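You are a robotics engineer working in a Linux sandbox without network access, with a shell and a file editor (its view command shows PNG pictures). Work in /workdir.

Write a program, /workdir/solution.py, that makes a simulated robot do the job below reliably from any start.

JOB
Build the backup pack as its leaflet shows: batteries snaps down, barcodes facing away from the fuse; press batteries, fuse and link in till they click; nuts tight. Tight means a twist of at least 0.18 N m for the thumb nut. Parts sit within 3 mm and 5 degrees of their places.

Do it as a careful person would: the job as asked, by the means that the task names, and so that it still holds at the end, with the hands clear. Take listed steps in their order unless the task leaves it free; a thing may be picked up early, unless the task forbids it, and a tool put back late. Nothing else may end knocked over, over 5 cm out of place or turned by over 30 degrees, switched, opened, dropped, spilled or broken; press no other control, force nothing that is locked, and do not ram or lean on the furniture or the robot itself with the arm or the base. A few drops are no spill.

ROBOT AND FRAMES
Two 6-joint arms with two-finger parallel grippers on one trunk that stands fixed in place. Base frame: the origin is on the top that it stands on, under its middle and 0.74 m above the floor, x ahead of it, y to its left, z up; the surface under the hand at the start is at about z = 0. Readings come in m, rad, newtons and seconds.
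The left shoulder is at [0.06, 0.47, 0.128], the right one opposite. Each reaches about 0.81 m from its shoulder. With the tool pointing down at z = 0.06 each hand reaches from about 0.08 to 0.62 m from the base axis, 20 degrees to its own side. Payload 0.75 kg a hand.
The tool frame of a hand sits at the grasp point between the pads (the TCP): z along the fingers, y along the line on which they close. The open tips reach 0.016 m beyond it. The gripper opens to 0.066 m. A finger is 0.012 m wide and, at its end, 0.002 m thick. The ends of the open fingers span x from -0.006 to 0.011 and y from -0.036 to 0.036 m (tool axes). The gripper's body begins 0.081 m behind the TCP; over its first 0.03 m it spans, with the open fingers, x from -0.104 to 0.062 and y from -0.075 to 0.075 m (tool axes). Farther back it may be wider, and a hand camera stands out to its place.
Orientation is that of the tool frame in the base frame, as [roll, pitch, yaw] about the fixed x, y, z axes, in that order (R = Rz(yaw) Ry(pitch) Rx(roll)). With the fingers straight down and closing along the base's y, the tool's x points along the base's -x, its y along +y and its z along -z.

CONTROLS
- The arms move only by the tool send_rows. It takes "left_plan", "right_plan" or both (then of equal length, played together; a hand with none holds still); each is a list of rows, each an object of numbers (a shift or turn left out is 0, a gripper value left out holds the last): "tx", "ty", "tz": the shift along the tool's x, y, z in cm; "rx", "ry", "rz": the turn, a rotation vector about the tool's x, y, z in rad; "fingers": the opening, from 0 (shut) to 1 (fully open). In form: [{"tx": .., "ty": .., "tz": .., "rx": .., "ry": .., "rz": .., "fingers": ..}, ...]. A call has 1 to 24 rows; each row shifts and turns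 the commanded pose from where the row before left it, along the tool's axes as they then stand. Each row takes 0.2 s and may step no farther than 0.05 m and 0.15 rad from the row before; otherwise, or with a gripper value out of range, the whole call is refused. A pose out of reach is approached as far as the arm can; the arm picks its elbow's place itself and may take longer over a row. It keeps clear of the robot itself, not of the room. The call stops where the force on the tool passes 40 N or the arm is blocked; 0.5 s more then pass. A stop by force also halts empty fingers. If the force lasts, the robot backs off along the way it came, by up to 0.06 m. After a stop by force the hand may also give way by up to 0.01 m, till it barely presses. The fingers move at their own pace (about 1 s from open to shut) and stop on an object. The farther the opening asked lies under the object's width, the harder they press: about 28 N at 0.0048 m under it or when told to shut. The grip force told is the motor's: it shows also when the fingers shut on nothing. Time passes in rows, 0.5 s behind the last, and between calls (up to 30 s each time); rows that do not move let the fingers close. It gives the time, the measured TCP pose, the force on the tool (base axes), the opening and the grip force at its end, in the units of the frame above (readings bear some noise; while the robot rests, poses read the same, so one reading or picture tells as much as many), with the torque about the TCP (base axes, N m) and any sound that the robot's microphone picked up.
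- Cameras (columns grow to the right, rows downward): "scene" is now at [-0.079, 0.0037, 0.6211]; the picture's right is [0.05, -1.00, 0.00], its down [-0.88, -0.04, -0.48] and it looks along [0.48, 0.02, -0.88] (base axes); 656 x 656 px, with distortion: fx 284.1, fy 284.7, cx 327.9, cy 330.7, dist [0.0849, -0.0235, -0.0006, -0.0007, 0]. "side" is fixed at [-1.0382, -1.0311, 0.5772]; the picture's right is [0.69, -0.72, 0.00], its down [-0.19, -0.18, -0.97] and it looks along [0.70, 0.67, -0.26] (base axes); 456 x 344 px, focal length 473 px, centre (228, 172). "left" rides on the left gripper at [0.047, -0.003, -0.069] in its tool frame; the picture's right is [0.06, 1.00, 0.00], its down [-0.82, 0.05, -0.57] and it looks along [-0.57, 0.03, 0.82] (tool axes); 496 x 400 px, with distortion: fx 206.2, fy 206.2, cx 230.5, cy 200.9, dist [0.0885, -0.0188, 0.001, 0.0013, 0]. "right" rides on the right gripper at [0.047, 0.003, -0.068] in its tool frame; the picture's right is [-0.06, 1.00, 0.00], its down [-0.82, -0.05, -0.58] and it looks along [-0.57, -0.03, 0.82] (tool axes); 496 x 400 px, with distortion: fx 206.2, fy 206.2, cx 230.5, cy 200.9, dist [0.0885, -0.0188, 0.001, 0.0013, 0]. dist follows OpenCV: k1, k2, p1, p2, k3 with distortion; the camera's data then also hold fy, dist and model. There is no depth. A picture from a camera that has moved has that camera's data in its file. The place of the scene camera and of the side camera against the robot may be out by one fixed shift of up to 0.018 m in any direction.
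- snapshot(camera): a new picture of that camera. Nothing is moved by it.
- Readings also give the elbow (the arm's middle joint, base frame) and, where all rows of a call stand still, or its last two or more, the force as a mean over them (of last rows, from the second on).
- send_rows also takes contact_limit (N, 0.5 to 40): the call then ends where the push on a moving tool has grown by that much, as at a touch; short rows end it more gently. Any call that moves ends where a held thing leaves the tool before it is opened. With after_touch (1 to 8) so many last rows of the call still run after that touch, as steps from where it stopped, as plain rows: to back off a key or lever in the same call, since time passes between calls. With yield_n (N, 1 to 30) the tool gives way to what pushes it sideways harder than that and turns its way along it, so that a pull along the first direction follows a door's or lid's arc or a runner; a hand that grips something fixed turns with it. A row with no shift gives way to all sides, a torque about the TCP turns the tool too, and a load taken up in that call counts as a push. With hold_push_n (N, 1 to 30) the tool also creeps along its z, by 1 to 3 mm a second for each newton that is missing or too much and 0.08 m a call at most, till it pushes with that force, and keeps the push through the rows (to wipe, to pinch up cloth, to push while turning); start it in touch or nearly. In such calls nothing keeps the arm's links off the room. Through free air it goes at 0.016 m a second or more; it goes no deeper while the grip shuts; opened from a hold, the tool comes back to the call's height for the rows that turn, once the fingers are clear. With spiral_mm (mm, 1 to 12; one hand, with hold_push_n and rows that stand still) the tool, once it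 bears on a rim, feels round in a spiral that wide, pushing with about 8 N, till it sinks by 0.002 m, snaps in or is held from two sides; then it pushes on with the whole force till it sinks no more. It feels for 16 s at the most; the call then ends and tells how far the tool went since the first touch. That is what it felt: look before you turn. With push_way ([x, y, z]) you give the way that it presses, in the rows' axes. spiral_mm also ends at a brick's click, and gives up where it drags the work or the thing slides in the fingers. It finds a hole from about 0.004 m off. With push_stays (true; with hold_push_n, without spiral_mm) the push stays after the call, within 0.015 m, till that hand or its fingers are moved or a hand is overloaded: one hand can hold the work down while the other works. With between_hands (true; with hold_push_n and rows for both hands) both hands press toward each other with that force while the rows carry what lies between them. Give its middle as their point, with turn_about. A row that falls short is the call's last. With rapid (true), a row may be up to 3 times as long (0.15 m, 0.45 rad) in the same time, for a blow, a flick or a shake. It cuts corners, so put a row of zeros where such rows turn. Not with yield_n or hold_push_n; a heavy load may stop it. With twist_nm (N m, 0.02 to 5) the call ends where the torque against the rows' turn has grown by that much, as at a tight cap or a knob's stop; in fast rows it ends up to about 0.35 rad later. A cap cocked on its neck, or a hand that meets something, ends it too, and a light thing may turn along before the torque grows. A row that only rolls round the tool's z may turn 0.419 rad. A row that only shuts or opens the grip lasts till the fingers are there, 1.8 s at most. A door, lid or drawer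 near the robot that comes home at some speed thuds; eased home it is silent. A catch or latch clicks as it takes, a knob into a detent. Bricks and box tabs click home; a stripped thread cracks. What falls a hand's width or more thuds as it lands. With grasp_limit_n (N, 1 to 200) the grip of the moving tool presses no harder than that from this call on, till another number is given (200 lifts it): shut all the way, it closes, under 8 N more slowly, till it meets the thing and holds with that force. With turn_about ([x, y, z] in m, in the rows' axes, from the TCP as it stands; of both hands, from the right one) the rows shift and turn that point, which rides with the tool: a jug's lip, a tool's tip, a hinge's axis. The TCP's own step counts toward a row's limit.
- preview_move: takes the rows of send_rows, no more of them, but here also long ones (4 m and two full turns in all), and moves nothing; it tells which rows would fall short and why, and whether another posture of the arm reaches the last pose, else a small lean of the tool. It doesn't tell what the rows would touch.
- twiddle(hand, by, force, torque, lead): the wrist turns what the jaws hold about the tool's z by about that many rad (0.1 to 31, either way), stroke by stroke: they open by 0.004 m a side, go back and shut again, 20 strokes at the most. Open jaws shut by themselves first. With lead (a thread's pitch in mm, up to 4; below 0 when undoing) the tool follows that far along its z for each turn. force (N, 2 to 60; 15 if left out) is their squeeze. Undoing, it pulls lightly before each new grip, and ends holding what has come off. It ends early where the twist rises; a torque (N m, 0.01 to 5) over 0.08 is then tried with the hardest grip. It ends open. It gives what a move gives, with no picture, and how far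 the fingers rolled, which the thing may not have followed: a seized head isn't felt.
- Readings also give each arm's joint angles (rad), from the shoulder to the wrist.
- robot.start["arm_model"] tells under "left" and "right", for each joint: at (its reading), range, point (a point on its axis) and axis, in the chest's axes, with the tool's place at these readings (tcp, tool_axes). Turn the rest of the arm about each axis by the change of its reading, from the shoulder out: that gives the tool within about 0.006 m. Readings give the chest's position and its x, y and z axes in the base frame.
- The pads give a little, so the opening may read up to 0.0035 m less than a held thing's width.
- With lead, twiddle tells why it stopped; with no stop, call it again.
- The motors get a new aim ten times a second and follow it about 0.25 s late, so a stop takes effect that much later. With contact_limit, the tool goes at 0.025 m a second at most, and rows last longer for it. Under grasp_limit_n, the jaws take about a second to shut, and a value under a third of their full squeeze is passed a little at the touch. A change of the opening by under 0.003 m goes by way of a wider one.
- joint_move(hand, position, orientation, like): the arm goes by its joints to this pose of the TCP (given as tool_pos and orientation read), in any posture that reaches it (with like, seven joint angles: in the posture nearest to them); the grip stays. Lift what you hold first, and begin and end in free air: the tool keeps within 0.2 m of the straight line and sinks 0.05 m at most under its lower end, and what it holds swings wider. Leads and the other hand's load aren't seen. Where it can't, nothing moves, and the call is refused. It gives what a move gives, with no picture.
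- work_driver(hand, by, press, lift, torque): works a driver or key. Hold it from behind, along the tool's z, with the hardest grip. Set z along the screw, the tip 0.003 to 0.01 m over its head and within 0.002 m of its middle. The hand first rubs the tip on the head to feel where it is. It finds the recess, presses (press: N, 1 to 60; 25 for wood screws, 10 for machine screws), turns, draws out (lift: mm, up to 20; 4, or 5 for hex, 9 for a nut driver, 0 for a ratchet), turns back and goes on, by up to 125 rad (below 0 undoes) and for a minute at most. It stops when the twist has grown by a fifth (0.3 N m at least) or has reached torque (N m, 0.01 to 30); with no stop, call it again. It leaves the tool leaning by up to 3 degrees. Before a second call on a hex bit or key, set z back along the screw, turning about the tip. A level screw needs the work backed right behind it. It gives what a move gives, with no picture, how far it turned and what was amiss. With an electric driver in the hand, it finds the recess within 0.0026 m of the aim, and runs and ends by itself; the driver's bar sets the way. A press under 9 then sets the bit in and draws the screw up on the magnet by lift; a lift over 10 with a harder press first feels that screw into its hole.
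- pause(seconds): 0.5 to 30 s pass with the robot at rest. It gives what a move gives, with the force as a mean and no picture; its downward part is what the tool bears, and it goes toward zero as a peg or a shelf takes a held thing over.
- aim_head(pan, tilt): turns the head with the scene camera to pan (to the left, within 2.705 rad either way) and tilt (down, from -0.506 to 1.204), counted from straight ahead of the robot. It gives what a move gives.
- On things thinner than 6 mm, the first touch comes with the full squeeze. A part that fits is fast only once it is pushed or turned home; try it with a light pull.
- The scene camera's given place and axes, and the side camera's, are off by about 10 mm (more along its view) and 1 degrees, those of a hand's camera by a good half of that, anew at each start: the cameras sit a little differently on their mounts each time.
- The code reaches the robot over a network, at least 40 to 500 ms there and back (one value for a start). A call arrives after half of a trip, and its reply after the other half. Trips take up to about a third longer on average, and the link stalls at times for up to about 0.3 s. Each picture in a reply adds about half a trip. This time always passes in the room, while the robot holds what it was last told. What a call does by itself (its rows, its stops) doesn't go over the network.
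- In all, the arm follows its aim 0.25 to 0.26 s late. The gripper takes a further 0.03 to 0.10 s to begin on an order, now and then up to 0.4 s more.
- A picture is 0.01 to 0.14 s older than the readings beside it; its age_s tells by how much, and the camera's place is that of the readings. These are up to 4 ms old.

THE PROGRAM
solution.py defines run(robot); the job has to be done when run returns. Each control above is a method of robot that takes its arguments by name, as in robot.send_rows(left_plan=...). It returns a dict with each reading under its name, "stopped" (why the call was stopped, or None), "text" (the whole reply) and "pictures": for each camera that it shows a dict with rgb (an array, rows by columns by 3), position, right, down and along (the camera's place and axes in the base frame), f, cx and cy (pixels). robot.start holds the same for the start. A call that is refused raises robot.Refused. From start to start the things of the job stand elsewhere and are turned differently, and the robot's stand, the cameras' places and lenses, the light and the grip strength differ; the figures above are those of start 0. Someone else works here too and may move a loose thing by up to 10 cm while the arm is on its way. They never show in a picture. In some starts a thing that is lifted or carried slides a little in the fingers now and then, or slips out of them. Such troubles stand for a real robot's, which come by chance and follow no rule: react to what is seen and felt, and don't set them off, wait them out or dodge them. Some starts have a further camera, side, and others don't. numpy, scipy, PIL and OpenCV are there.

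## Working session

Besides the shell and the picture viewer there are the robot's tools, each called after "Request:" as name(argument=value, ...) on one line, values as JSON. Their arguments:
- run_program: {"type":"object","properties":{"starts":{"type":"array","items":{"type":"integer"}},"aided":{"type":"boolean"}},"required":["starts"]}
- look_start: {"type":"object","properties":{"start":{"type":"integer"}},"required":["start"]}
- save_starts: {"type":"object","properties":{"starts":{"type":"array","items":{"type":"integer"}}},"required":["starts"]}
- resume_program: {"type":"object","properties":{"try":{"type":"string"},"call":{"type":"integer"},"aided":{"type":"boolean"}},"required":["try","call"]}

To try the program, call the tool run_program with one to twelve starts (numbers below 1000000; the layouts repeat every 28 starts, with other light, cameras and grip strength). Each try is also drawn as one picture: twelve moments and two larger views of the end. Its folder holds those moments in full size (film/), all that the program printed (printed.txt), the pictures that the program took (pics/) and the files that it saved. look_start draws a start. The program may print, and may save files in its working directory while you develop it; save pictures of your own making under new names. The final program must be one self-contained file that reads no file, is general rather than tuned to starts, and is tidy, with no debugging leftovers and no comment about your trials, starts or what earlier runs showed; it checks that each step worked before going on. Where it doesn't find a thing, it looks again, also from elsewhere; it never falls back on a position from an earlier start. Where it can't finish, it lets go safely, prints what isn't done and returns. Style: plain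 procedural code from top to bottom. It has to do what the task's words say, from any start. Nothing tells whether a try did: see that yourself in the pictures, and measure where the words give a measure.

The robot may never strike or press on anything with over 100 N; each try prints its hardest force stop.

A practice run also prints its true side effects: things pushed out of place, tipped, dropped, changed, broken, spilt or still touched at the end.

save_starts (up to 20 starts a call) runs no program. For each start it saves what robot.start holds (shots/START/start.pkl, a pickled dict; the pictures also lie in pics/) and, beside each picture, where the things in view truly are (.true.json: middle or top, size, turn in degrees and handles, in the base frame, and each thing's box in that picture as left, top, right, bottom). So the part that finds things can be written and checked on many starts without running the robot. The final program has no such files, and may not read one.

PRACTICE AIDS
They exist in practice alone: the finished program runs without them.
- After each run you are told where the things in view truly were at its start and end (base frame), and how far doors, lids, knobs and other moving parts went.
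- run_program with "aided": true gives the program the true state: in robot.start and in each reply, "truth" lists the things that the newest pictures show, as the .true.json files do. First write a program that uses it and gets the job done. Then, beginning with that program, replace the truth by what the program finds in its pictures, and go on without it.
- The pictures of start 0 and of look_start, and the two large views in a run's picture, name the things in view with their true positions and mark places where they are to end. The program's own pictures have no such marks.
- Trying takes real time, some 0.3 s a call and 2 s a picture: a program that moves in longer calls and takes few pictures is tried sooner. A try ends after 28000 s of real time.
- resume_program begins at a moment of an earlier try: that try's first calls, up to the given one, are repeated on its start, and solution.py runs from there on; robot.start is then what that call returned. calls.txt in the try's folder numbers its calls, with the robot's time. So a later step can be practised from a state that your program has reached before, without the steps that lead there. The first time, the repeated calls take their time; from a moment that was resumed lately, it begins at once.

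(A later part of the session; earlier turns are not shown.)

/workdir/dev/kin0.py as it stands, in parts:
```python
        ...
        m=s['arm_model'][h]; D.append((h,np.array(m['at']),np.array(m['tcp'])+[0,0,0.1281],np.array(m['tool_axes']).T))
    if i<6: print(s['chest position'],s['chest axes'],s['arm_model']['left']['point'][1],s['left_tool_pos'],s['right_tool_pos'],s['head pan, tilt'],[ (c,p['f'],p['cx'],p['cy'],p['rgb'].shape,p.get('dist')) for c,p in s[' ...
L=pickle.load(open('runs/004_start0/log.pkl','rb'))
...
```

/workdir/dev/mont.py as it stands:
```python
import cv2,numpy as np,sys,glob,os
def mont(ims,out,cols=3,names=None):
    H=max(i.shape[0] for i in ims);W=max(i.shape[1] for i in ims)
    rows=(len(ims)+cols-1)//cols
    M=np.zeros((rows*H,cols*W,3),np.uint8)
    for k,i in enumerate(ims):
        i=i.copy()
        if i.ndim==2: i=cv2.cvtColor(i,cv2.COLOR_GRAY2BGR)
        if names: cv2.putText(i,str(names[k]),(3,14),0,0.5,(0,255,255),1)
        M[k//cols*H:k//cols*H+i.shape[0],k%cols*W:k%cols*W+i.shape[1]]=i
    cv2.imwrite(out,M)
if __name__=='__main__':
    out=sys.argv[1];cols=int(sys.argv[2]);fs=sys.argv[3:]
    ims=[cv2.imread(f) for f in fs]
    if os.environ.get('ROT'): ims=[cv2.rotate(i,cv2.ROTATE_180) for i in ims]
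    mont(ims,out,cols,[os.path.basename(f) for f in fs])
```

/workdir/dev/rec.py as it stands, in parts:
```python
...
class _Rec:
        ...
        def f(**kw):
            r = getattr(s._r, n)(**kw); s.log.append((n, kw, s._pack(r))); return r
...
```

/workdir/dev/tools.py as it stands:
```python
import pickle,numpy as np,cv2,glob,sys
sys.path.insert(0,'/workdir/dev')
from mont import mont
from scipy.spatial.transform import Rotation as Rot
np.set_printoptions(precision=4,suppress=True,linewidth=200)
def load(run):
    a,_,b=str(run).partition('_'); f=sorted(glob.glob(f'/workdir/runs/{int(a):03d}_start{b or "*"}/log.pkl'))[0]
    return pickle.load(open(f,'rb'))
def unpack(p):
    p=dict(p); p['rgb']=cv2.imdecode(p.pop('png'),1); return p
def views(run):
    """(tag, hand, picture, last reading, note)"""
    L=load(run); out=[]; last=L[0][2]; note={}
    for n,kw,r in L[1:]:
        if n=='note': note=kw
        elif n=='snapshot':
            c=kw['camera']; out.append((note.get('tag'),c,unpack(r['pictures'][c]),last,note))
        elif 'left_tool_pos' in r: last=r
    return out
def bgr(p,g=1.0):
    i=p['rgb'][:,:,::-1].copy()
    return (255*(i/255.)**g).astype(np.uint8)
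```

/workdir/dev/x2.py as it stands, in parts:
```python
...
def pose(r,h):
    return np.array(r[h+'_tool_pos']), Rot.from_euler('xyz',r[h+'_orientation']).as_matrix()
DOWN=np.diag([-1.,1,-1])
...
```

View /workdir/tmp/a.png

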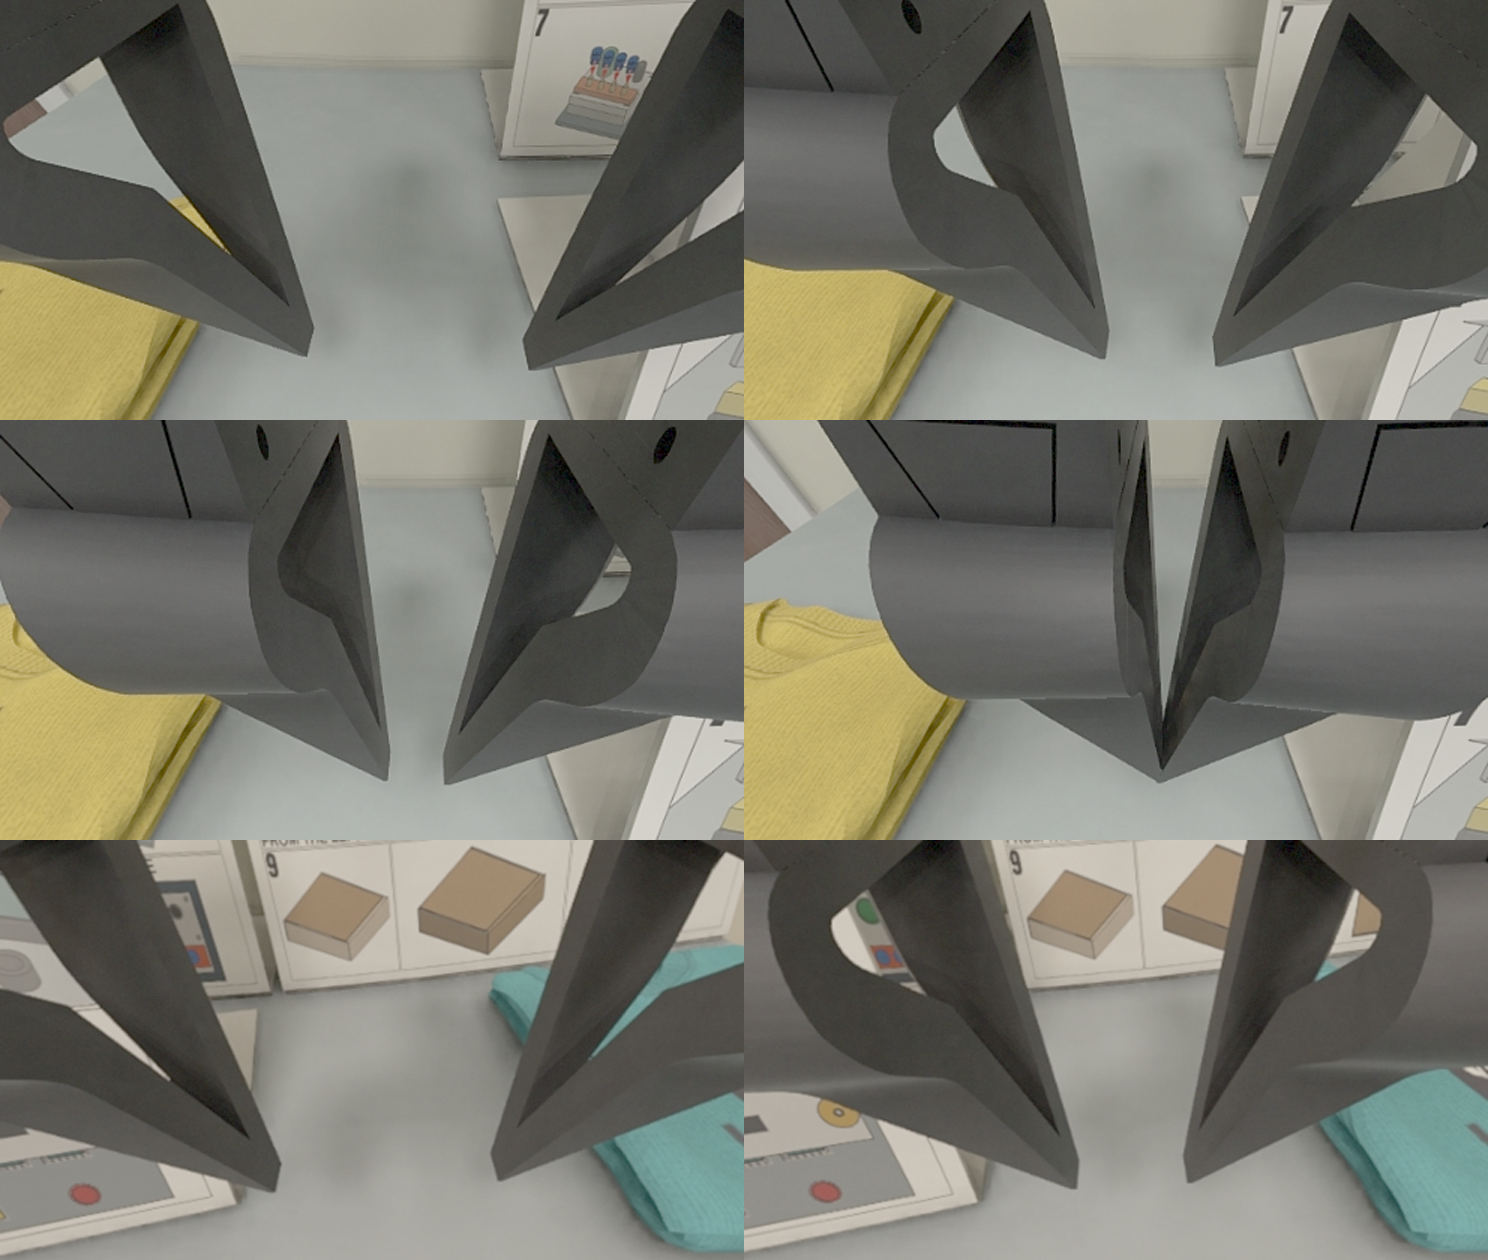

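```bash
mkdir -p /workdir/src; cd /workdir/src; cat > a_head.py <<'EOF'
"""Builds the backup pack: batteries, clamp plate, thumb nuts, fuse and link, in the leaflet's order.

The arms' readings are some millimetres and degrees off, so every grasp and every insertion is
steered by the hand camera: the outlines of simple solid models are fitted to its pictures.
Poses are 4x4 matrices in metres. A thing's frame has x to the right, y away from the robot
and z up, with its origin under its middle.
"""
import cv2
import numpy as np
from scipy.spatial.transform import Rotation

MM = 0.001
DEG = np.pi / 180


# ---------------------------------------------------------------- poses

def pose(shift=(0, 0, 0), turn=(0, 0, 0)):
    T = np.eye(4)
    T[:3, :3] = cv2.Rodrigues(np.array(turn, float))[0]
    T[:3, 3] = shift
    return T


def at(x=0.0, y=0.0, z=0.0, yaw=0.0):
    """A pose from millimetres and degrees."""
    return pose((x * MM, y * MM, z * MM), (0, 0, yaw * DEG))


def inv(T):
    return np.linalg.inv(T)


def carry(T, points):
    return np.asarray(points) @ T[:3, :3].T + T[:3, 3]


def turn_of(T):
    return Rotation.from_matrix(T[:3, :3]).as_rotvec()


def gap(A, B):
    """Shift and turn that lead from A to B, in A's axes."""
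    D = inv(A) @ B
    return np.r_[D[:3, 3], turn_of(D)]


def yaw_of(T):
    return np.arctan2(T[1, 0], T[0, 0])


def unit(v):
    return v / np.maximum(np.linalg.norm(v, axis=-1, keepdims=True), 1e-12)


def spread(x, y, z, rx, ry, rz):
    """Standard deviations from millimetres and degrees."""
    return np.array([x * MM, y * MM, z * MM, rx * DEG, ry * DEG, rz * DEG])

EOF
cat > b_solid.py <<'EOF'

# ---------------------------------------------------------------- solid models

def prism(corners, z0, z1, colour, edge):
    """An upright convex prism (mm) whose edges are rounded by `edge`."""
    corners = np.array(corners, float) * MM
    count = len(corners)
    side = unit(np.roll(corners, -1, 0) - corners)
    out = np.c_[side[:, 1], -side[:, 0]]
    before = np.roll(out, 1, 0)
    core = corners - edge * MM * (out + before) / (1 + np.sum(out * before, 1, keepdims=True))
    points = np.r_[np.c_[core, np.full(count, (z0 + edge) * MM)],
                   np.c_[core, np.full(count, (z1 - edge) * MM)]]
    normals = np.r_[np.c_[out, np.zeros(count)], [[0, 0, -1], [0, 0, 1]]]
    offsets = np.r_[np.sum(out * corners, 1), -z0 * MM, z1 * MM]
    i = np.arange(count)
    j = (i + 1) % count
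    edges = np.r_[np.c_[i, j, i, np.full(count, count)],
                  np.c_[i + count, j + count, i, np.full(count, count + 1)],
                  np.c_[j, j + count, i, j]]
    return dict(points=points, normals=normals, offsets=offsets, edges=edges, colour=colour, edge=edge * MM)


def box(x, y, width, depth, z0, z1, colour, edge=0.0):
    corners = [(x + a * width / 2, y + b * depth / 2) for a, b in ((-1, -1), (1, -1), (1, 1), (-1, 1))]
    return prism(corners, z0, z1, colour, edge)


def drum(x, y, across, z0, z1, colour, edge=0.0, sides=24):
    angles = np.arange(sides) * 2 * np.pi / sides
    return prism(np.c_[x + across / 2 * np.cos(angles), y + across / 2 * np.sin(angles)], z0, z1, colour, edge)


def placed(T, solids):
    moved = []
    for solid in solids:
        normals = solid['normals'] @ T[:3, :3].T
        moved.append(dict(solid, points=carry(T, solid['points']), normals=normals,
                          offsets=solid['offsets'] + normals @ T[:3, 3]))
    return moved


def ray_depths(solids, eye, rays):
    """How far each ray goes till it enters each solid (inf where it misses)."""
    depths = np.full((len(rays), len(solids)), np.inf)
    for k, solid in enumerate(solids):
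        slope = rays @ solid['normals'].T
        slope[np.abs(slope) < 1e-9] = 1e-9
        reach = (solid['offsets'] - solid['normals'] @ eye) / slope
        enter = np.where(slope < 0, reach, -np.inf).max(1)
        leave = np.where(slope > 0, reach, np.inf).min(1)
        hit = (enter < leave) & (enter > 0)
        depths[hit, k] = enter[hit]
    return depths

EOF
cat > d_vision.py <<'EOF'

# ---------------------------------------------------------------- fitting outlines to pictures

# For each colour, the mix of red, green and blue in which it stands out from its surroundings.
CHANNELS = {'dark': (-0.33, -0.34, -0.33), 'light': (0.33, 0.34, 0.33), 'teal': (-1.6, 0.8, 0.8),
            'yellow': (0.7, 0.4, -1.1), 'red': (1.3, -0.9, -0.4)}


def view_of(picture, width=None):
    """A picture made ready for fitting: grey is made neutral and of brightness one."""
    rgb = picture['rgb'].astype(np.float32)
    pixels = rgb[::4, ::4].reshape(-1, 3)
    light = pixels.mean(1)
    grey = (np.ptp(pixels, axis=1) < 0.25 * light) & (light > 0.6 * np.percentile(light, 80))
    rgb = rgb / np.maximum(np.median(pixels[grey] if grey.sum() > 50 else pixels, axis=0), 1)
    smooth = cv2.GaussianBlur(rgb, (0, 0), 0.7)
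    camera = np.eye(4)
    camera[:3] = np.c_[picture['right'], picture['down'], picture['along'], picture['position']]
    camera[:3, :3] = Rotation.from_matrix(camera[:3, :3]).as_matrix()
    return dict(rgb=rgb, camera=camera, width=width, hidden=np.zeros(rgb.shape[:2], np.uint8),
                focal=np.array([picture['f'], picture.get('fy', picture['f'])]),
                centre=np.array([picture['cx'], picture['cy']]) - 0.5,
                dist=np.array(picture.get('dist', np.zeros(5)), float),
                channels={name: smooth @ np.float32(mix) for name, mix in CHANNELS.items()})


def project(view, points):
    """Pixels of points given in the camera's axes."""
    depth = np.maximum(points[..., 2], 0.003)
    x, y = points[..., 0] / depth, points[..., 1] / depth
    k1, k2, p1, p2, k3 = view['dist']
    r2 = np.minimum(x * x + y * y, 3.0)
    scale = 1 + r2 * (k1 + r2 * (k2 + r2 * k3))
    u = x * scale + 2 * p1 * x * y + p2 * (r2 + 2 * x * x)
    v = y * scale + 2 * p2 * x * y + p1 * (r2 + 2 * y * y)
    return np.stack([u, v], -1) * view['focal'] + view['centre']


def rays_of(view, pixels):
    """Directions of pixels in the camera's axes."""
    pixels = np.array(pixels, float).reshape(-1, 2)
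    rays = np.c_[(pixels - view['centre']) / view['focal'], np.ones(len(pixels))]
    for _ in range(12):
        rays[:, :2] += 0.8 * (pixels - project(view, rays)) / view['focal']
    return unit(rays)


def sample(image, pixels):
    pixels = pixels.astype(np.float32)
    flat = pixels.reshape(len(pixels), -1, 2)
    values = cv2.remap(image, flat[..., 0], flat[..., 1], cv2.INTER_LINEAR, borderMode=cv2.BORDER_REPLICATE)
    return values.reshape(pixels.shape[:-1] + image.shape[2:])


def in_sight(view, pixels, margin=3):
    rows, columns = view['hidden'].shape
    u, v = np.round(pixels).astype(int).T
    inside = (u >= margin) & (u < columns - margin) & (v >= margin) & (v < rows - margin)
    return inside & (view['hidden'][v.clip(0, rows - 1), u.clip(0, columns - 1)] == 0)


def outline(view, T, solids, others=(), spacing=3.0):
    """Points on the visible outline of the solids, whose frame lies at T in the camera's axes.

    `others` are solids in the same frame that only hide or back them.
    """
    eye = inv(T)[:3, 3]
    pixel = 1 / view['focal'][0]
    parts = []
    for k, solid in enumerate(solids):
        if solid['colour'] not in CHANNELS:
            continue
        front = solid['normals'] @ eye > solid['offsets'] - solid['edge']
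        edges = solid['edges'][front[solid['edges'][:, 2]] != front[solid['edges'][:, 3]]]
        a, b = solid['points'][edges[:, 0]], solid['points'][edges[:, 1]]
        length = np.linalg.norm(b - a, axis=1) / np.linalg.norm((a + b) / 2 - eye, axis=1)
        counts = np.maximum(1, np.round(length / pixel / spacing)).astype(int)
        which = np.repeat(np.arange(len(edges)), counts)
        share = (np.arange(len(which)) - np.repeat(np.cumsum(counts) - counts, counts) + 0.5) / counts[which]
        points = a[which] + share[:, None] * (b - a)[which]
        along = unit(b - a)[which]
        out = unit(np.cross(along, points - eye))
        out *= np.sign(np.sum(out * (points - solid['points'].mean(0)), 1))[:, None]
        parts.append((points + solid['edge'] * out, along, out, np.full(len(which), k), edges[which, :2], share))
    points, along, out, owner, ends, share = (np.concatenate(p) for p in zip(*parts))
    keep = in_sight(view, project(view, carry(T, points))) & (carry(T, points)[:, 2] > 0.02)
    points, along, out, owner, ends, share = (v[keep] for v in (points, along, out, owner, ends, share))
    every = list(solids) + list(others)
    colours = np.array([solid['colour'] for solid in every])
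    far = np.linalg.norm(points - eye, axis=1)
    depths = []
    for aside in (-0.3, -2.5, 3.0):
        found = ray_depths(every, eye, unit(points + aside * pixel * far[:, None] * out - eye))
        found[np.arange(len(points)), owner] = np.inf
        depths.append(found)
    behind = np.where(np.isfinite(depths[2].min(1)), colours[depths[2].argmin(1)], 'table')
    own = colours[owner]
    keep = ((depths[0].min(1) > far - 0.7 * MM) & (depths[1].min(1) > far - 4 * MM)
            & (depths[2].min(1) > far - 4 * MM - 6 * pixel * far) & (behind != own)
            & ~(np.isin(own, ('dark', 'light')) & np.isin(behind, ('teal', 'yellow', 'red', 'clutter'))))
    return dict(points=points[keep], along=along[keep], out=out[keep], colour=own[keep],
                owner=owner[keep], ends=ends[keep], share=share[keep])


def in_picture(view, T, marks):
    """Pixels of outline points, and the outward normals there."""
    pixels = project(view, carry(T, marks['points']))
    along = unit(project(view, carry(T, marks['points'] + 1e-4 * marks['along'])) - pixels)
    out = project(view, carry(T, marks['points'] + 1e-4 * marks['out'])) - pixels
    return pixels, unit(out - along * np.sum(out * along, 1, keepdims=True))


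def find_edges(view, pixels, normals, colours, reach):
    """Along each normal: the way to the nearest strong edge of the right kind, and its strength."""
    steps = np.arange(-reach - 1.5, reach + 1.51, 0.5)
    along = normals[:, ::-1] * [1, -1]
    grid = (pixels[:, None, None] + steps[None, :, None, None] * normals[:, None, None]
            + np.array([-1.2, 0, 1.2])[None, None, :, None] * along[:, None, None])
    profile = np.zeros(grid.shape[:2])
    for colour in set(colours):
        profile[colours == colour] = sample(view['channels'][colour], grid[colours == colour]).mean(2)
    fall = profile[:, :-4] - profile[:, 4:]
    steps = steps[3:-3]
    left, middle, right = fall[:, :-2], fall[:, 1:-1], fall[:, 2:]
    peaks = np.where((middle >= left) & (middle > right), middle, 0)
    best = np.argmax(peaks * np.exp(-0.5 * (steps / max(reach, 2.5)) ** 2), 1)
    i = np.arange(len(pixels)), best
    fine = 0.5 * (left[i] - right[i]) / np.minimum(left[i] - 2 * middle[i] + right[i], -1e-6)
    return steps[best] + 0.5 * np.clip(fine, -1, 1), peaks[i]


def edge_equations(view, T, marks, reach):
    """Linear equations for the small move of a frame that lays its outline on the picture's edges."""
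    pixels, normals = in_picture(view, T, marks)
    miss, strength = find_edges(view, pixels, normals, marks['colour'], reach)
    slope = np.stack([np.sum((project(view, carry(T, marks['points'] + 1e-5 * axis)) - pixels) * normals, 1) / 1e-5
                      for axis in np.eye(3)], 1)
    return np.c_[slope, np.cross(marks['points'], slope)], miss, np.clip(strength / 0.12 - 0.15, 0, 1)


def solve_step(J, miss, trust, reach, pull, sigma):
    """A robust least-squares step, drawn toward `pull` with the standard deviations `sigma`."""
    step = np.zeros(J.shape[1])
    prior = np.diag(1 / np.asarray(sigma) ** 2)
    for soft in (0.6, 0.35, 0.25):
        weight = trust / (1 + ((miss - J @ step) / (soft * reach)) ** 2) ** 2 / (0.5 * reach + 0.5) ** 2
        normal = J.T @ (J * weight[:, None]) + prior
        step = np.linalg.solve(normal, J.T @ (weight * miss) + prior @ pull)
    return step


def fit(view, T, solids, sigma, others=(), reaches=(8, 5, 3, 2, 2), expected=None):
    """Refines T, the pose of the solids in the camera's axes. `others` stay put in those axes.

    Returns the pose, the share of the outline that lies on an edge, and the number of such points.
    """
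    expected = T if expected is None else expected
    for reach in reaches:
        marks = outline(view, T, solids, placed(inv(T), others))
        if len(marks['points']) < 8:
            return T, 0.0, 0
        J, miss, trust = edge_equations(view, T, marks, reach)
        step = solve_step(J, miss, trust, reach, gap(T, expected), sigma)
        T = T @ pose(step[:3], step[3:])
    good = (np.abs(miss - J @ step) < 1.0) & (trust > 0.25)
    return T, good.mean(), int(good.sum())


def search(view, T, solids, sigma, others=(), radius=45, yaws=(-6, 0, 6), tries=4):
    """Like fit, from a rough guess: the outline is first slid over the picture."""
    slopes = {}
    shifts = np.stack(np.meshgrid(*[np.arange(-radius, radius + 1, 3.0)] * 2), -1)
    candidates = []
    for yaw in yaws:
        turned = T @ at(yaw=yaw)
        marks = outline(view, turned, solids, placed(inv(turned), others), spacing=6)
        if len(marks['points']) < 8:
            continue
        pixels, normals = in_picture(view, turned, marks)
        score = np.zeros(shifts.shape[:2], np.float32)
        for colour in set(marks['colour']):
            if colour not in slopes:
                soft = cv2.GaussianBlur(view['channels'][colour], (0, 0), 2.0)
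                slope = np.dstack(np.gradient(soft)[::-1]) * (view['hidden'] == 0)[..., None]
                slopes[colour] = slope / (np.linalg.norm(slope, axis=2, keepdims=True) + 0.03)
            own = marks['colour'] == colour
            found = sample(slopes[colour], pixels[own, None, None] + shifts)
            score -= np.einsum('nijk,nk->ij', found, normals[own]) / len(pixels)
        middle = carry(turned, marks['points']).mean(0)
        for row, column in np.argwhere(score == cv2.dilate(score, np.ones((5, 5)))):
            ray = rays_of(view, project(view, middle) + shifts[row, column])[0]
            up = turned[:3, 2]
            depth = np.clip(middle @ up / (ray @ up), 0.7 * np.linalg.norm(middle), 1.4 * np.linalg.norm(middle))
            candidates.append((score[row, column], pose(ray * depth - middle) @ turned))
    candidates.sort(key=lambda c: -c[0])
    fits = [fit(view, start, solids, sigma, others, reaches=(10, 8, 6, 4, 3, 2, 2)) for _, start in candidates[:tries]]
    return max(fits, key=lambda f: f[1] * np.sqrt(f[2]), default=(T, 0.0, 0))

EOF
cd ../dev; cat >> tools.py <<'EOF'
def src(*names):
    return '\n'.join(open(f).read() for n in names for f in sorted(glob.glob(f'/workdir/src/{n}*.py')))
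def draw(G,view,items,s=2,gam=0.7,rot=True,crop=None):
    """items: (T, marks, colour)"""
    i=np.clip(view['rgb'][:,:,::-1]*0.5,0,1)**gam*255
    i[view['hidden']>0]*=[1,0.8,0.8]
    i=cv2.resize(i.astype(np.uint8),None,fx=s,fy=s,interpolation=cv2.INTER_CUBIC)
    for T,m,c in items:
        if len(m['points'])==0: continue
        px=G['project'](view,G['carry'](T,m['points']))
        for u,v in (px+0.5)*s-0.5: cv2.circle(i,(int(round(u*8)),int(round(v*8))),6,c,-1,cv2.LINE_AA,3)
    if crop is not None: i=i[int(crop[1]*s):int(crop[3]*s),int(crop[0]*s):int(crop[2]*s)]
    return cv2.rotate(i,cv2.ROTATE_180) if rot else i
EOF
cat > f1.py <<'EOF'
from tools import *
exec(src('a','b','d'))
from scipy.optimize import least_squares
def mount(h):
    s=1 if h=='left' else -1
    R=np.array([[0.06*s,-0.817,-0.574],[0.998,0.049*s,0.0345*s],[0,-0.575,0.818]])
    T=np.eye(4);T[:3,:3]=Rot.from_matrix(R).as_matrix();T[:3,3]=[0.047,-0.003*s,-0.0685];return T
# manual clicks (turned picture, x1.5) in run 5_5: far edge top, tip far, tip near, lower edge end; left finger / right finger
def px(u,v): return np.array([495-u/1.5+.17,399-v/1.5+.17])
V=[v for v in views('5_5') if v[0]=='fingers']
cl={0:([(222,30),(314,327),(308,357),(70,272)],[(678,30),(524,339),(529,370),(740,330)]),
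    2:([(1052,30),(1109,330),(1105,359),(890,270)],[(1322,30),(1213,337),(1216,366),(1460,306)]),
    3:([(350,450),(390,750),(387,780),(210,695)],[(522,450),(443,755),(446,785),(680,717)])}
for k,(a,b) in cl.items():
    view=view_of(V[k][2]);w=V[k][3]['left_grip_width'];M=mount('left')
    for pts,sg in((a,1),(b,-1)):
        o=[]
        for u,v in pts:
            r=M[:3,:3]@rays_of(view,px(u%744,v%420))[0]
            t=(sg*w/2-M[1,3])/r[1]; o.append((M[:3,3]+t*r)*1000)
        print(w,sg,np.round(o,1).tolist())
EOF
python3 f1.py
```

```text
0.066 1 [[-24.8, 33.0, -47.5], [-11.2, 33.0, 36.7], [0.5, 33.0, 38.5], [26.7, 33.0, -41.3]]
0.066 -1 [[-3.2, -33.0, -54.4], [7.6, -33.0, 3.2], [15.5, -33.0, 3.9], [30.4, -33.0, -42.4]]
0.0331 1 [[-22.0, 16.5, -49.0], [-23.1, 16.5, 58.6], [-8.7, 16.5, 58.8], [32.6, 16.5, -50.0]]
0.0331 -1 [[10.5, -16.5, -58.4], [14.2, -16.6, -8.3], [21.0, -16.5, -8.8], [38.1, -16.5, -56.4]]
0.0172 1 [[-18.2, 8.6, -50.3], [-57.1, 8.6, 118.4], [-33.1, 8.6, 114.1], [35.9, 8.6, -54.1]]
0.0172 -1 [[23.8, -8.6, -62.1], [23.8, -8.6, -26.1], [29.6, -8.6, -28.2], [42.8, -8.6, -63.0]]
```

```bash
cd /workdir/dev; cat >> f1.py <<'EOF'
def lines(P):
    return [(np.array([P[0],0,16]),np.array([P[2],P[3],-45])),(np.array([P[1],P[6],16]),np.array([P[4],P[5],-30]))]
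def res(X):
    M=mount('left')@pose(X[7:10]*MM,X[10:13]*DEG);o=[]
    for k,(a,b) in cl.items():
        w=V[k][3]['left_grip_width']*1000
        for pts,sg in((a,1),(b,-1)):
            L=lines(X); f=lambda p:(p+[0,w/2,0])*[1,sg,1]*MM
            P=[px(u%744,v%420) for u,v in pts]
            o+=list(project(view,carry(inv(M),f(L[0][0])))-P[1])+list(project(view,carry(inv(M),f(L[1][0])))-P[2])
            for l,p in ((L[0],P[0]),(L[1],P[3])):
                n=unit(np.cross(carry(inv(M),f(l[0])),carry(inv(M),f(l[1])))); o.append(206*n@rays_of(view,p)[0])
    return np.r_[o,X[7:10]/5,X[10:13]/0.6]
r=least_squares(res,[-1,5,-10,0,20,15,0.3,0,0,0,0,0,0]);print(r.x,r.fun.round(1))
EOF
python3 f1.py | tail -4
```

```text
0.0172 1 [[-18.2, 8.6, -50.3], [-57.1, 8.6, 118.4], [-33.1, 8.6, 114.1], [35.9, 8.6, -54.1]]
0.0172 -1 [[23.8, -8.6, -62.1], [23.8, -8.6, -26.1], [29.6, -8.6, -28.2], [42.8, -8.6, -63.0]]
[ -1.1102   8.9278 -23.2105   6.1866  16.0332  27.0416   0.0248   4.8343   1.8728  -2.1597  -0.0275   0.8272  -0.2663] [-0.4 -0.   0.8  0.8  0.9  0.6  0.4 -0.4 -0.3 -0.3  0.4 -0.3 -0.3  0.1  0.1  0.  -0.4 -0.5 -0.2  0.6  0.2 -0.1  1.3  0.6 -0.  -0.9 -0.  -0.4 -1.1  1.3 -0.6  0.3  0.9  0.5 -2.3  0.9  1.   0.4 -0.4
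 -0.   1.4 -0.4]
```

```bash
cd /workdir/dev; cat > f2.py <<'EOF'
from tools import *
exec(src('a','b','d'))
from scipy.optimize import least_squares
def mount(h):
    s=1 if h=='left' else -1
    R=np.array([[0.06*s,-0.817,-0.574],[0.998,0.049*s,0.0345*s],[0,-0.575,0.818]])
    T=np.eye(4);T[:3,:3]=Rot.from_matrix(R).as_matrix();T[:3,3]=[0.047,-0.003*s,-0.0685];return T
def marks_of(P,w):
    segs=[((P[0],P[7],16),(P[2],P[3],-45),(-1,0,0),0.04,0.97,40),((P[1],P[6],16),(P[4],P[5],-30),(1,0,1),0.04,0.9,40),((P[0],P[7],16),(P[1],P[8],16),(0,0,1),0.2,0.8,10)]
    pts=[];al=[];ou=[]
    for sg in(1,-1):
        for a,b,o,t0,t1,n in segs:
            a=(np.array(a)*MM+[0,w/2,0])*[1,sg,1];b=(np.array(b)*MM+[0,w/2,0])*[1,sg,1]
            t=np.linspace(t0,t1,n)[:,None];pts.append(a+t*(b-a));al.append(np.tile(unit(b-a),(n,1)));ou.append(np.tile(np.array(o,float),(n,1)))
    pts=np.concatenate(pts)
    return dict(points=pts,along=np.concatenate(al),out=np.concatenate(ou),colour=np.array(['dark']*len(pts)))
G=[]
for i in range(28):
    s=pickle.load(open(f'../shots/{i}/start.pkl','rb'))
    for h in('left','right'):
        vs=[view_of(s['pictures'][h],s[h+'_grip_width'])]
        if i in(4,5): vs=[view_of(v[2],v[3][h+'_grip_width']) for v in views(f'5_{i}') if v[0]=='fingers' and v[1]==h and v[3][h+'_grip_width']>0.01]
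        G.append([h,vs,None])
P=np.array([-1.11,8.93,-23.2,6.19,16.0,27.0,0.02,0,0])
sig=spread(4,4,4,.6,.6,.6)
def fitm(g,P,reaches):
    h,vs,T=g;T0=inv(mount(h))
    for reach in reaches:
        E=[]
        for v in vs:
            m=marks_of(P,v['width']);J,mi,tr=edge_equations(v,T,m,reach);px,n=in_picture(v,T,m);E.append((J,mi,tr*in_sight(v,px)))
        J,mi,tr=[np.concatenate(x) for x in zip(*E)]
        st=solve_step(J,mi,tr,reach,gap(T,T0),sig);T=T@pose(st[:3],st[3:])
    return T,np.mean((np.abs(mi)<1)&(tr>0.2))
for g in G:
    best=[]
    for d in [(0,0,0),(5,0,0),(-5,0,0),(0,5,0),(0,-5,0)]:
        g[2]=inv(mount(g[0]))@at(*d);best.append(fitm(g,P,(25,18,12,8,5,3,2)))
    g[2]=max(best,key=lambda b:b[1])[0]
for it in range(6):
    A=np.zeros((len(P),len(P)));b=np.zeros(len(P));Q=[]
    for g in G:
        g[2],q=fitm(g,P,(3,2));Q.append(q);T=g[2];E=[]
        for v in g[1]:
            m=marks_of(P,v['width']);J,mi,tr=edge_equations(v,T,m,2);px,n=in_picture(v,T,m)
            JP=np.stack([np.sum((project(v,carry(T,marks_of(P+0.01*e,v['width'])['points']))-px)*n,1)/0.01 for e in np.eye(len(P))],1)
            E.append((J,JP,mi,tr*in_sight(v,px)/(1+(mi/0.6)**2)**2/1.5**2))
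        J,JP,mi,w=[np.concatenate(x) for x in zip(*E)]
        H=J.T@(J*w[:,None])+np.diag(1/sig**2);B=JP.T@(J*w[:,None]);r=J.T@(w*mi)+gap(T,inv(mount(g[0])))/sig**2
        A+=JP.T@(JP*w[:,None])-B@np.linalg.solve(H,B.T);b+=JP.T@(w*mi)-B@np.linalg.solve(H,r)
    P=P+np.linalg.solve(A+np.eye(len(P))*0.1,b);print(P.round(2),np.min(Q).round(2),np.mean(Q).round(2))
print(np.sqrt(np.diag(np.linalg.inv(A))))
D=np.array([gap(mount(g[0]),inv(g[2])) for g in G])/spread(1,1,1,1,1,1)
print(D[::2].mean(0),D[::2].std(0),D[1::2].mean(0),D[1::2].std(0),np.abs(D).max(0));print(D[8:12]); print(np.round(Q,2))
ims=[draw(globals(),g[1][k],[(g[2],marks_of(P,g[1][k]['width']),(0,255,0))],1.5) for g,k in ((G[0],0),(G[8],2),(G[11],3),(G[int(np.argmin(Q))],0))]
mont(ims,'../tmp/a.png',2)
EOF
time python3 f2.py
```

```text
[ -1.7    8.13 -23.82   6.08  17.08  22.72   1.49  -0.09  -0.03] 0.5 0.92
[ -1.74   8.05 -23.83   6.04  17.31  22.06   1.81  -0.1   -0.04] 0.63 0.96
[ -1.74   8.04 -23.81   6.03  17.37  21.91   1.86  -0.11  -0.04] 0.62 0.96
[ -1.74   8.04 -23.8    6.02  17.38  21.86   1.87  -0.11  -0.04] 0.63 0.96
[ -1.74   8.04 -23.8    6.02  17.39  21.85   1.87  -0.11  -0.04] 0.64 0.96
[ -1.74   8.04 -23.8    6.02  17.39  21.84   1.87  -0.11  -0.04] 0.65 0.96
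[0.5482 0.5508 0.5725 0.0893 0.5486 0.3738 0.3873 0.0674 0.0894]
[ 0.013  -1.152   0.5481 -0.0244  0.1926 -0.1125] [3.7319 3.0325 7.4412 0.3104 0.2617 0.3021] [ 0.5628  0.4458  0.4178  0.0006 -0.2432 -0.192 ] [2.7196 3.3402 5.9997 0.3018 0.2819 0.3708] [ 7.7094  9.856  17.0387  0.7121  0.7792  0.9063]
[[-3.1275 -0.5983  1.3159  0.2727 -0.0305 -0.3194]
 [ 2.5514 -0.862  -2.6976 -0.0517 -0.2053 -0.6949]
 [ 5.2379  2.4826 -1.7127 -0.0466  0.4001 -0.0884]
 [-3.1765 -2.8714 -1.3709 -0.2366 -0.1544 -0.3056]]
[0.98 0.96 0.98 0.93 0.97 0.99 0.97 0.99 1.   0.98 0.99 0.98 0.95 0.97 0.89 0.98 0.98 0.97 0.98 0.96 0.99 0.97 1.   0.99 0.99 0.99 0.93 0.99 0.99 0.99 0.96 0.96 0.87 0.99 0.96 0.95 0.98 0.97 0.97
 0.65 0.98 0.96 0.91 0.92 0.92 0.98 0.92 0.96 0.95 0.95 0.97 1.   1.   1.   0.98 0.97]
real	0m9.505s
user	0m9.050s
sys	0m0.588s
```

View /workdir/tmp/a.png

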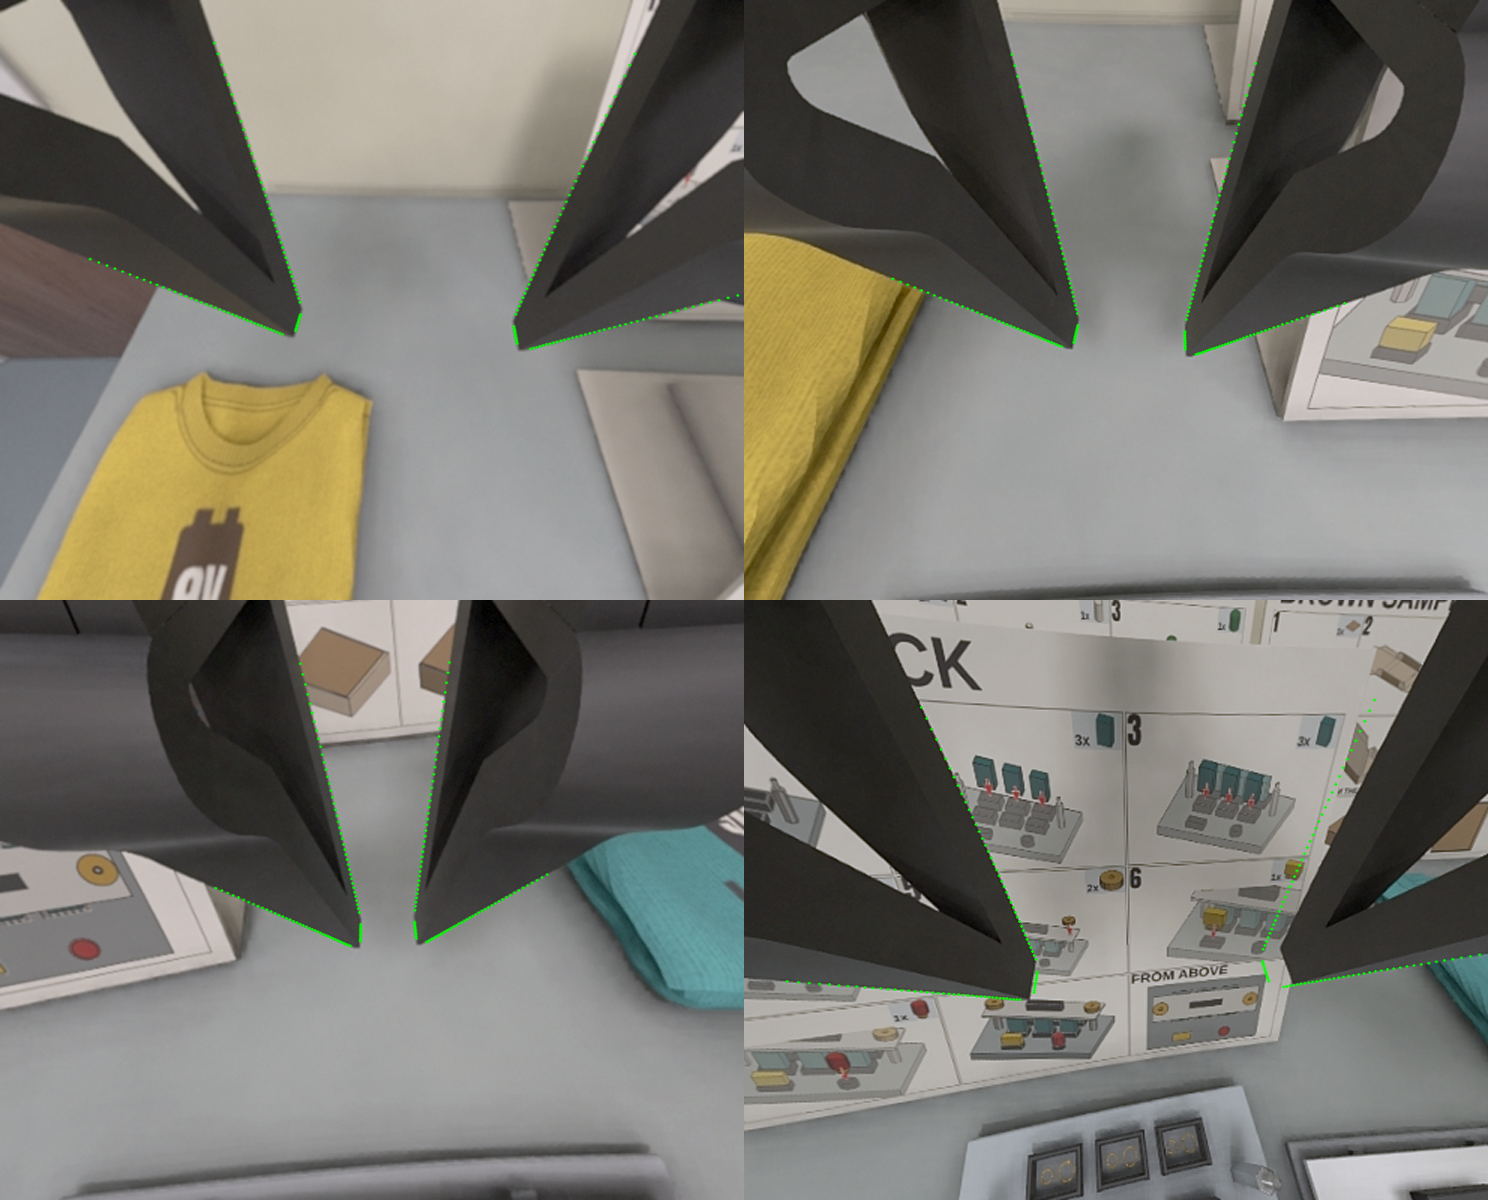

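```bash
cd /workdir/src; cat > e_fingers.py <<'EOF'

# ---------------------------------------------------------------- the fingers in the hand's pictures

# Outline edges of a finger in the tool's axes (mm, y counted from its pad), and the side that is free.
FINGER_EDGES = [((-2.6, 0.1, 13.6), (-23.1, 5.8, -43.2), (-1, 0, 0), 40),
                ((8.4, 2.7, 14.2), (15.9, 18.6, -22.6), (1, 0, 1), 40),
                ((0.2, -0.1, 16.0), (6.1, -0.05, 16.0), (0, 0, 1), 10)]
FINGER_SHADES = [[(-1.7, 0, 16), (8, 0, 16), (8, 1.9, 16), (17.4, 21.8, -30), (10, 25, -52), (-26, 6.6, -51)],
                 [(14.8, 2, -17), (14.8, 100, -17), (-26, 75, -51), (-26, 6.6, -51)]]


def finger_points(points, width, side):
    return (np.array(points, float) * MM + [0, width / 2, 0]) * [1, side, 1]


def finger_marks(width):
    parts = []
    for side in (1, -1):
        for a, b, out, count in FINGER_EDGES:
            a, b = finger_points([a, b], width, side)
            parts.append((np.linspace(a, b, count), np.tile(unit(b - a), (count, 1)), np.tile(out, (count, 1))))
    points, along, out = (np.concatenate(p) for p in zip(*parts))
    return dict(points=points, along=along, out=out.astype(float), colour=np.full(len(points), 'dark'))


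def fit_mount(views, given):
    """The camera's true pose in the tool's axes, from the fingers' outlines, and the share that fits."""
    best = (given, 0.0)
    for guess in [(0, 0, 0), (6, 0, 0), (-6, 0, 0), (0, 6, 0), (0, -6, 0)]:
        for depth in (0, 10, -10):
            T = inv(given @ at(guess[0], guess[1], depth))
            for reach in (25, 18, 12, 8, 5, 3, 2, 2):
                equations = []
                for view in views:
                    marks = finger_marks(view['width'])
                    J, miss, trust = edge_equations(view, T, marks, reach)
                    equations.append((J, miss, trust * in_sight(view, in_picture(view, T, marks)[0])))
                J, miss, trust = (np.concatenate(e) for e in zip(*equations))
                step = solve_step(J, miss, trust, reach, gap(T, inv(given)), spread(6, 4, 6, 0.4, 0.4, 0.4))
                T = T @ pose(step[:3], step[3:])
            share = np.mean((np.abs(miss) < 1) & (trust > 0.2))
            if share > best[1]:
                best = (inv(T), share)
            if share > 0.9:
                return best
    return best


def hide_fingers(view, mount):
    for side in (1, -1):
        for shade in FINGER_SHADES:
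            corners = finger_points(shade, view['width'], side)
            rim = np.concatenate([np.linspace(a, b, 12) for a, b in zip(corners, np.roll(corners, -1, 0))])
            pixels = project(view, carry(inv(mount), rim))
            cv2.fillPoly(view['hidden'], [np.round(pixels.clip(-3000, 3000)).astype(np.int32)], 1)
    view['hidden'] = cv2.dilate(view['hidden'], cv2.getStructuringElement(cv2.MORPH_ELLIPSE, (7, 7)))

EOF
cd ../dev; cat > prep.py <<'EOF'
from tools import *
exec(src('a','b','d','e'))
def tool(r,h):
    T=np.eye(4);T[:3,:3]=Rot.from_euler('xyz',r[h+'_orientation']).as_matrix();T[:3,3]=r[h+'_tool_pos'];return T
def dataset(run):
    L=load(run);s=L[0][2];V=views(run);M={}
    for h in('left','right'):
        v0=view_of(unpack(s['pictures'][h]),s[h+'_grip_width'])
        vs=[v0]+[view_of(v[2],v[3][h+'_grip_width']) for v in V if v[0]=='fingers' and v[1]==h and v[3][h+'_grip_width']>0.01]
        M[h],q=fit_mount(vs,inv(tool(s,h))@v0['camera'])
    out=[]
    for tag,h,p,r,note in V:
        if h=='scene':continue
        v=view_of(p,r[h+'_grip_width']);hide_fingers(v,M[h]);v.update(tag=tag,h=h,tool=tool(r,h),mount=M[h],r=r,run=run);out.append(v)
    truth=s.get('truth');truth=truth['things'] if isinstance(truth,dict) else truth
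    return out,truth
def tpose(t): return pose((t['centre'][0],t['centre'][1],0),(0,0,t['yaw']*DEG))
def bundle(views,model,P,free,iters=6,reach=(6,4,3,2,2,2),sig=spread(20,20,20,6,6,6),psig=3):
    P0=dict(P)
    def pts(sol,m,T):
        allp=[s['points'] for s in sol];off=np.r_[0,np.cumsum([len(a) for a in allp])];allp=np.concatenate(allp);e=np.array([s['edge'] for s in sol])
        a=allp[off[m['owner']]+m['ends'][:,0]];b=allp[off[m['owner']]+m['ends'][:,1]]
        return a+m['share'][:,None]*(b-a)+e[m['owner']][:,None]*m['out']
    for it,rc in enumerate(reach):
        sol=model(P);dsol=[model(dict(P,**{k:P[k]+0.01})) for k in free];n=len(free);A=np.zeros((n,n));b=np.zeros(n);Q=[]
        for v in views:
            v['T'],q,c=fit(v,v['T'],sol,sig,reaches=(rc,rc),others=v.get('others',()));Q.append(q);T=v['T']
            m=outline(v,T,sol,placed(inv(T),v.get('others',())))
            if len(m['points'])<10:continue
            J,mi,tr=edge_equations(v,T,m,rc);px,nn=in_picture(v,T,m)
            JP=np.stack([np.sum((project(v,carry(T,pts(d,m,T)))-px)*nn,1)/0.01 for d in dsol],1)
            w=tr/(1+(mi/(0.35*rc))**2)**2/1.5**2
            H=J.T@(J*w[:,None])+np.diag(1/sig**2);B=JP.T@(J*w[:,None]);r=J.T@(w*mi)
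            A+=JP.T@(JP*w[:,None])-B@np.linalg.solve(H,B.T);b+=JP.T@(w*mi)-B@np.linalg.solve(H,r)
        A+=np.eye(n)/psig**2;b+=np.array([P0[k]-P[k] for k in free])/psig**2
        d=np.linalg.solve(A,b)
        for k,x in zip(free,d):P[k]+=x
    print(' '.join(f'{k}={P[k]:.2f}±{s:.2f}' for k,s in zip(free,np.sqrt(np.diag(np.linalg.inv(A))))),'| q',np.round([min(Q),np.mean(Q)],2))
    return P
EOF
cat > b1.py <<'EOF'
from prep import *
def model(P):
    h=P['h'];S=[box(0,0,210,140,0,h,'light',P['be'])]
    for j in(-1,1):
        for i in(-1,0,1): S.append(box(P['cx']+i*P['px'],P['cy']+j*P['py']/2,P['sw'],P['sd'],h-2,h+P['sh'],'dark',P['se']))
    S.append(box(P['fx'],P['fy'],P['fw'],P['fd'],h-2,h+P['fh'],'dark',P['se']))
    S.append(drum(P['lx'],P['ly'],P['ld'],h-2,h+P['lh'],'dark',P['se']))
    for i in(-1,1): S+= [drum(i*80,P['cy'],14,h,66,'steel',0,6),drum(i*80,P['cy'],6,66,85,'steel',0,8)]
    return S
P=dict(h=16,be=1,cx=0,px=40,cy=19,py=36,sw=34,sd=25,sh=13,se=0.7,fx=-35,fy=-47,fw=34,fd=17,fh=11,lx=42,ly=-47,ld=22,lh=11)
if __name__=='__main__':
    V=[]
    for run in('5_4','5_5'):
        D,tr=dataset(run);B=tpose([t for t in tr if t['name']=='backup pack base'][0])
        for v in D:
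            if v['tag']=='base':
                v['T0']=inv(v['tool']@v['mount'])@B
                v['T'],q,c=search(v,v['T0'],model(P),spread(15,15,15,4,4,4));V.append(v)
    ims=[draw(globals(),v,[(v['T0'],outline(v,v['T0'],model(P)),(0,0,255)),(v['T'],outline(v,v['T'],model(P)),(0,255,0))],1.2) for v in V[20:40:2]+V[1:3]]
    mont(ims,'../tmp/a.png',3)
    pickle.dump(V,open('../tmp/Vb.pkl','wb'))
EOF
time python3 b1.py
```

```text
real	0m12.856s
user	0m11.905s
sys	0m1.171s
```

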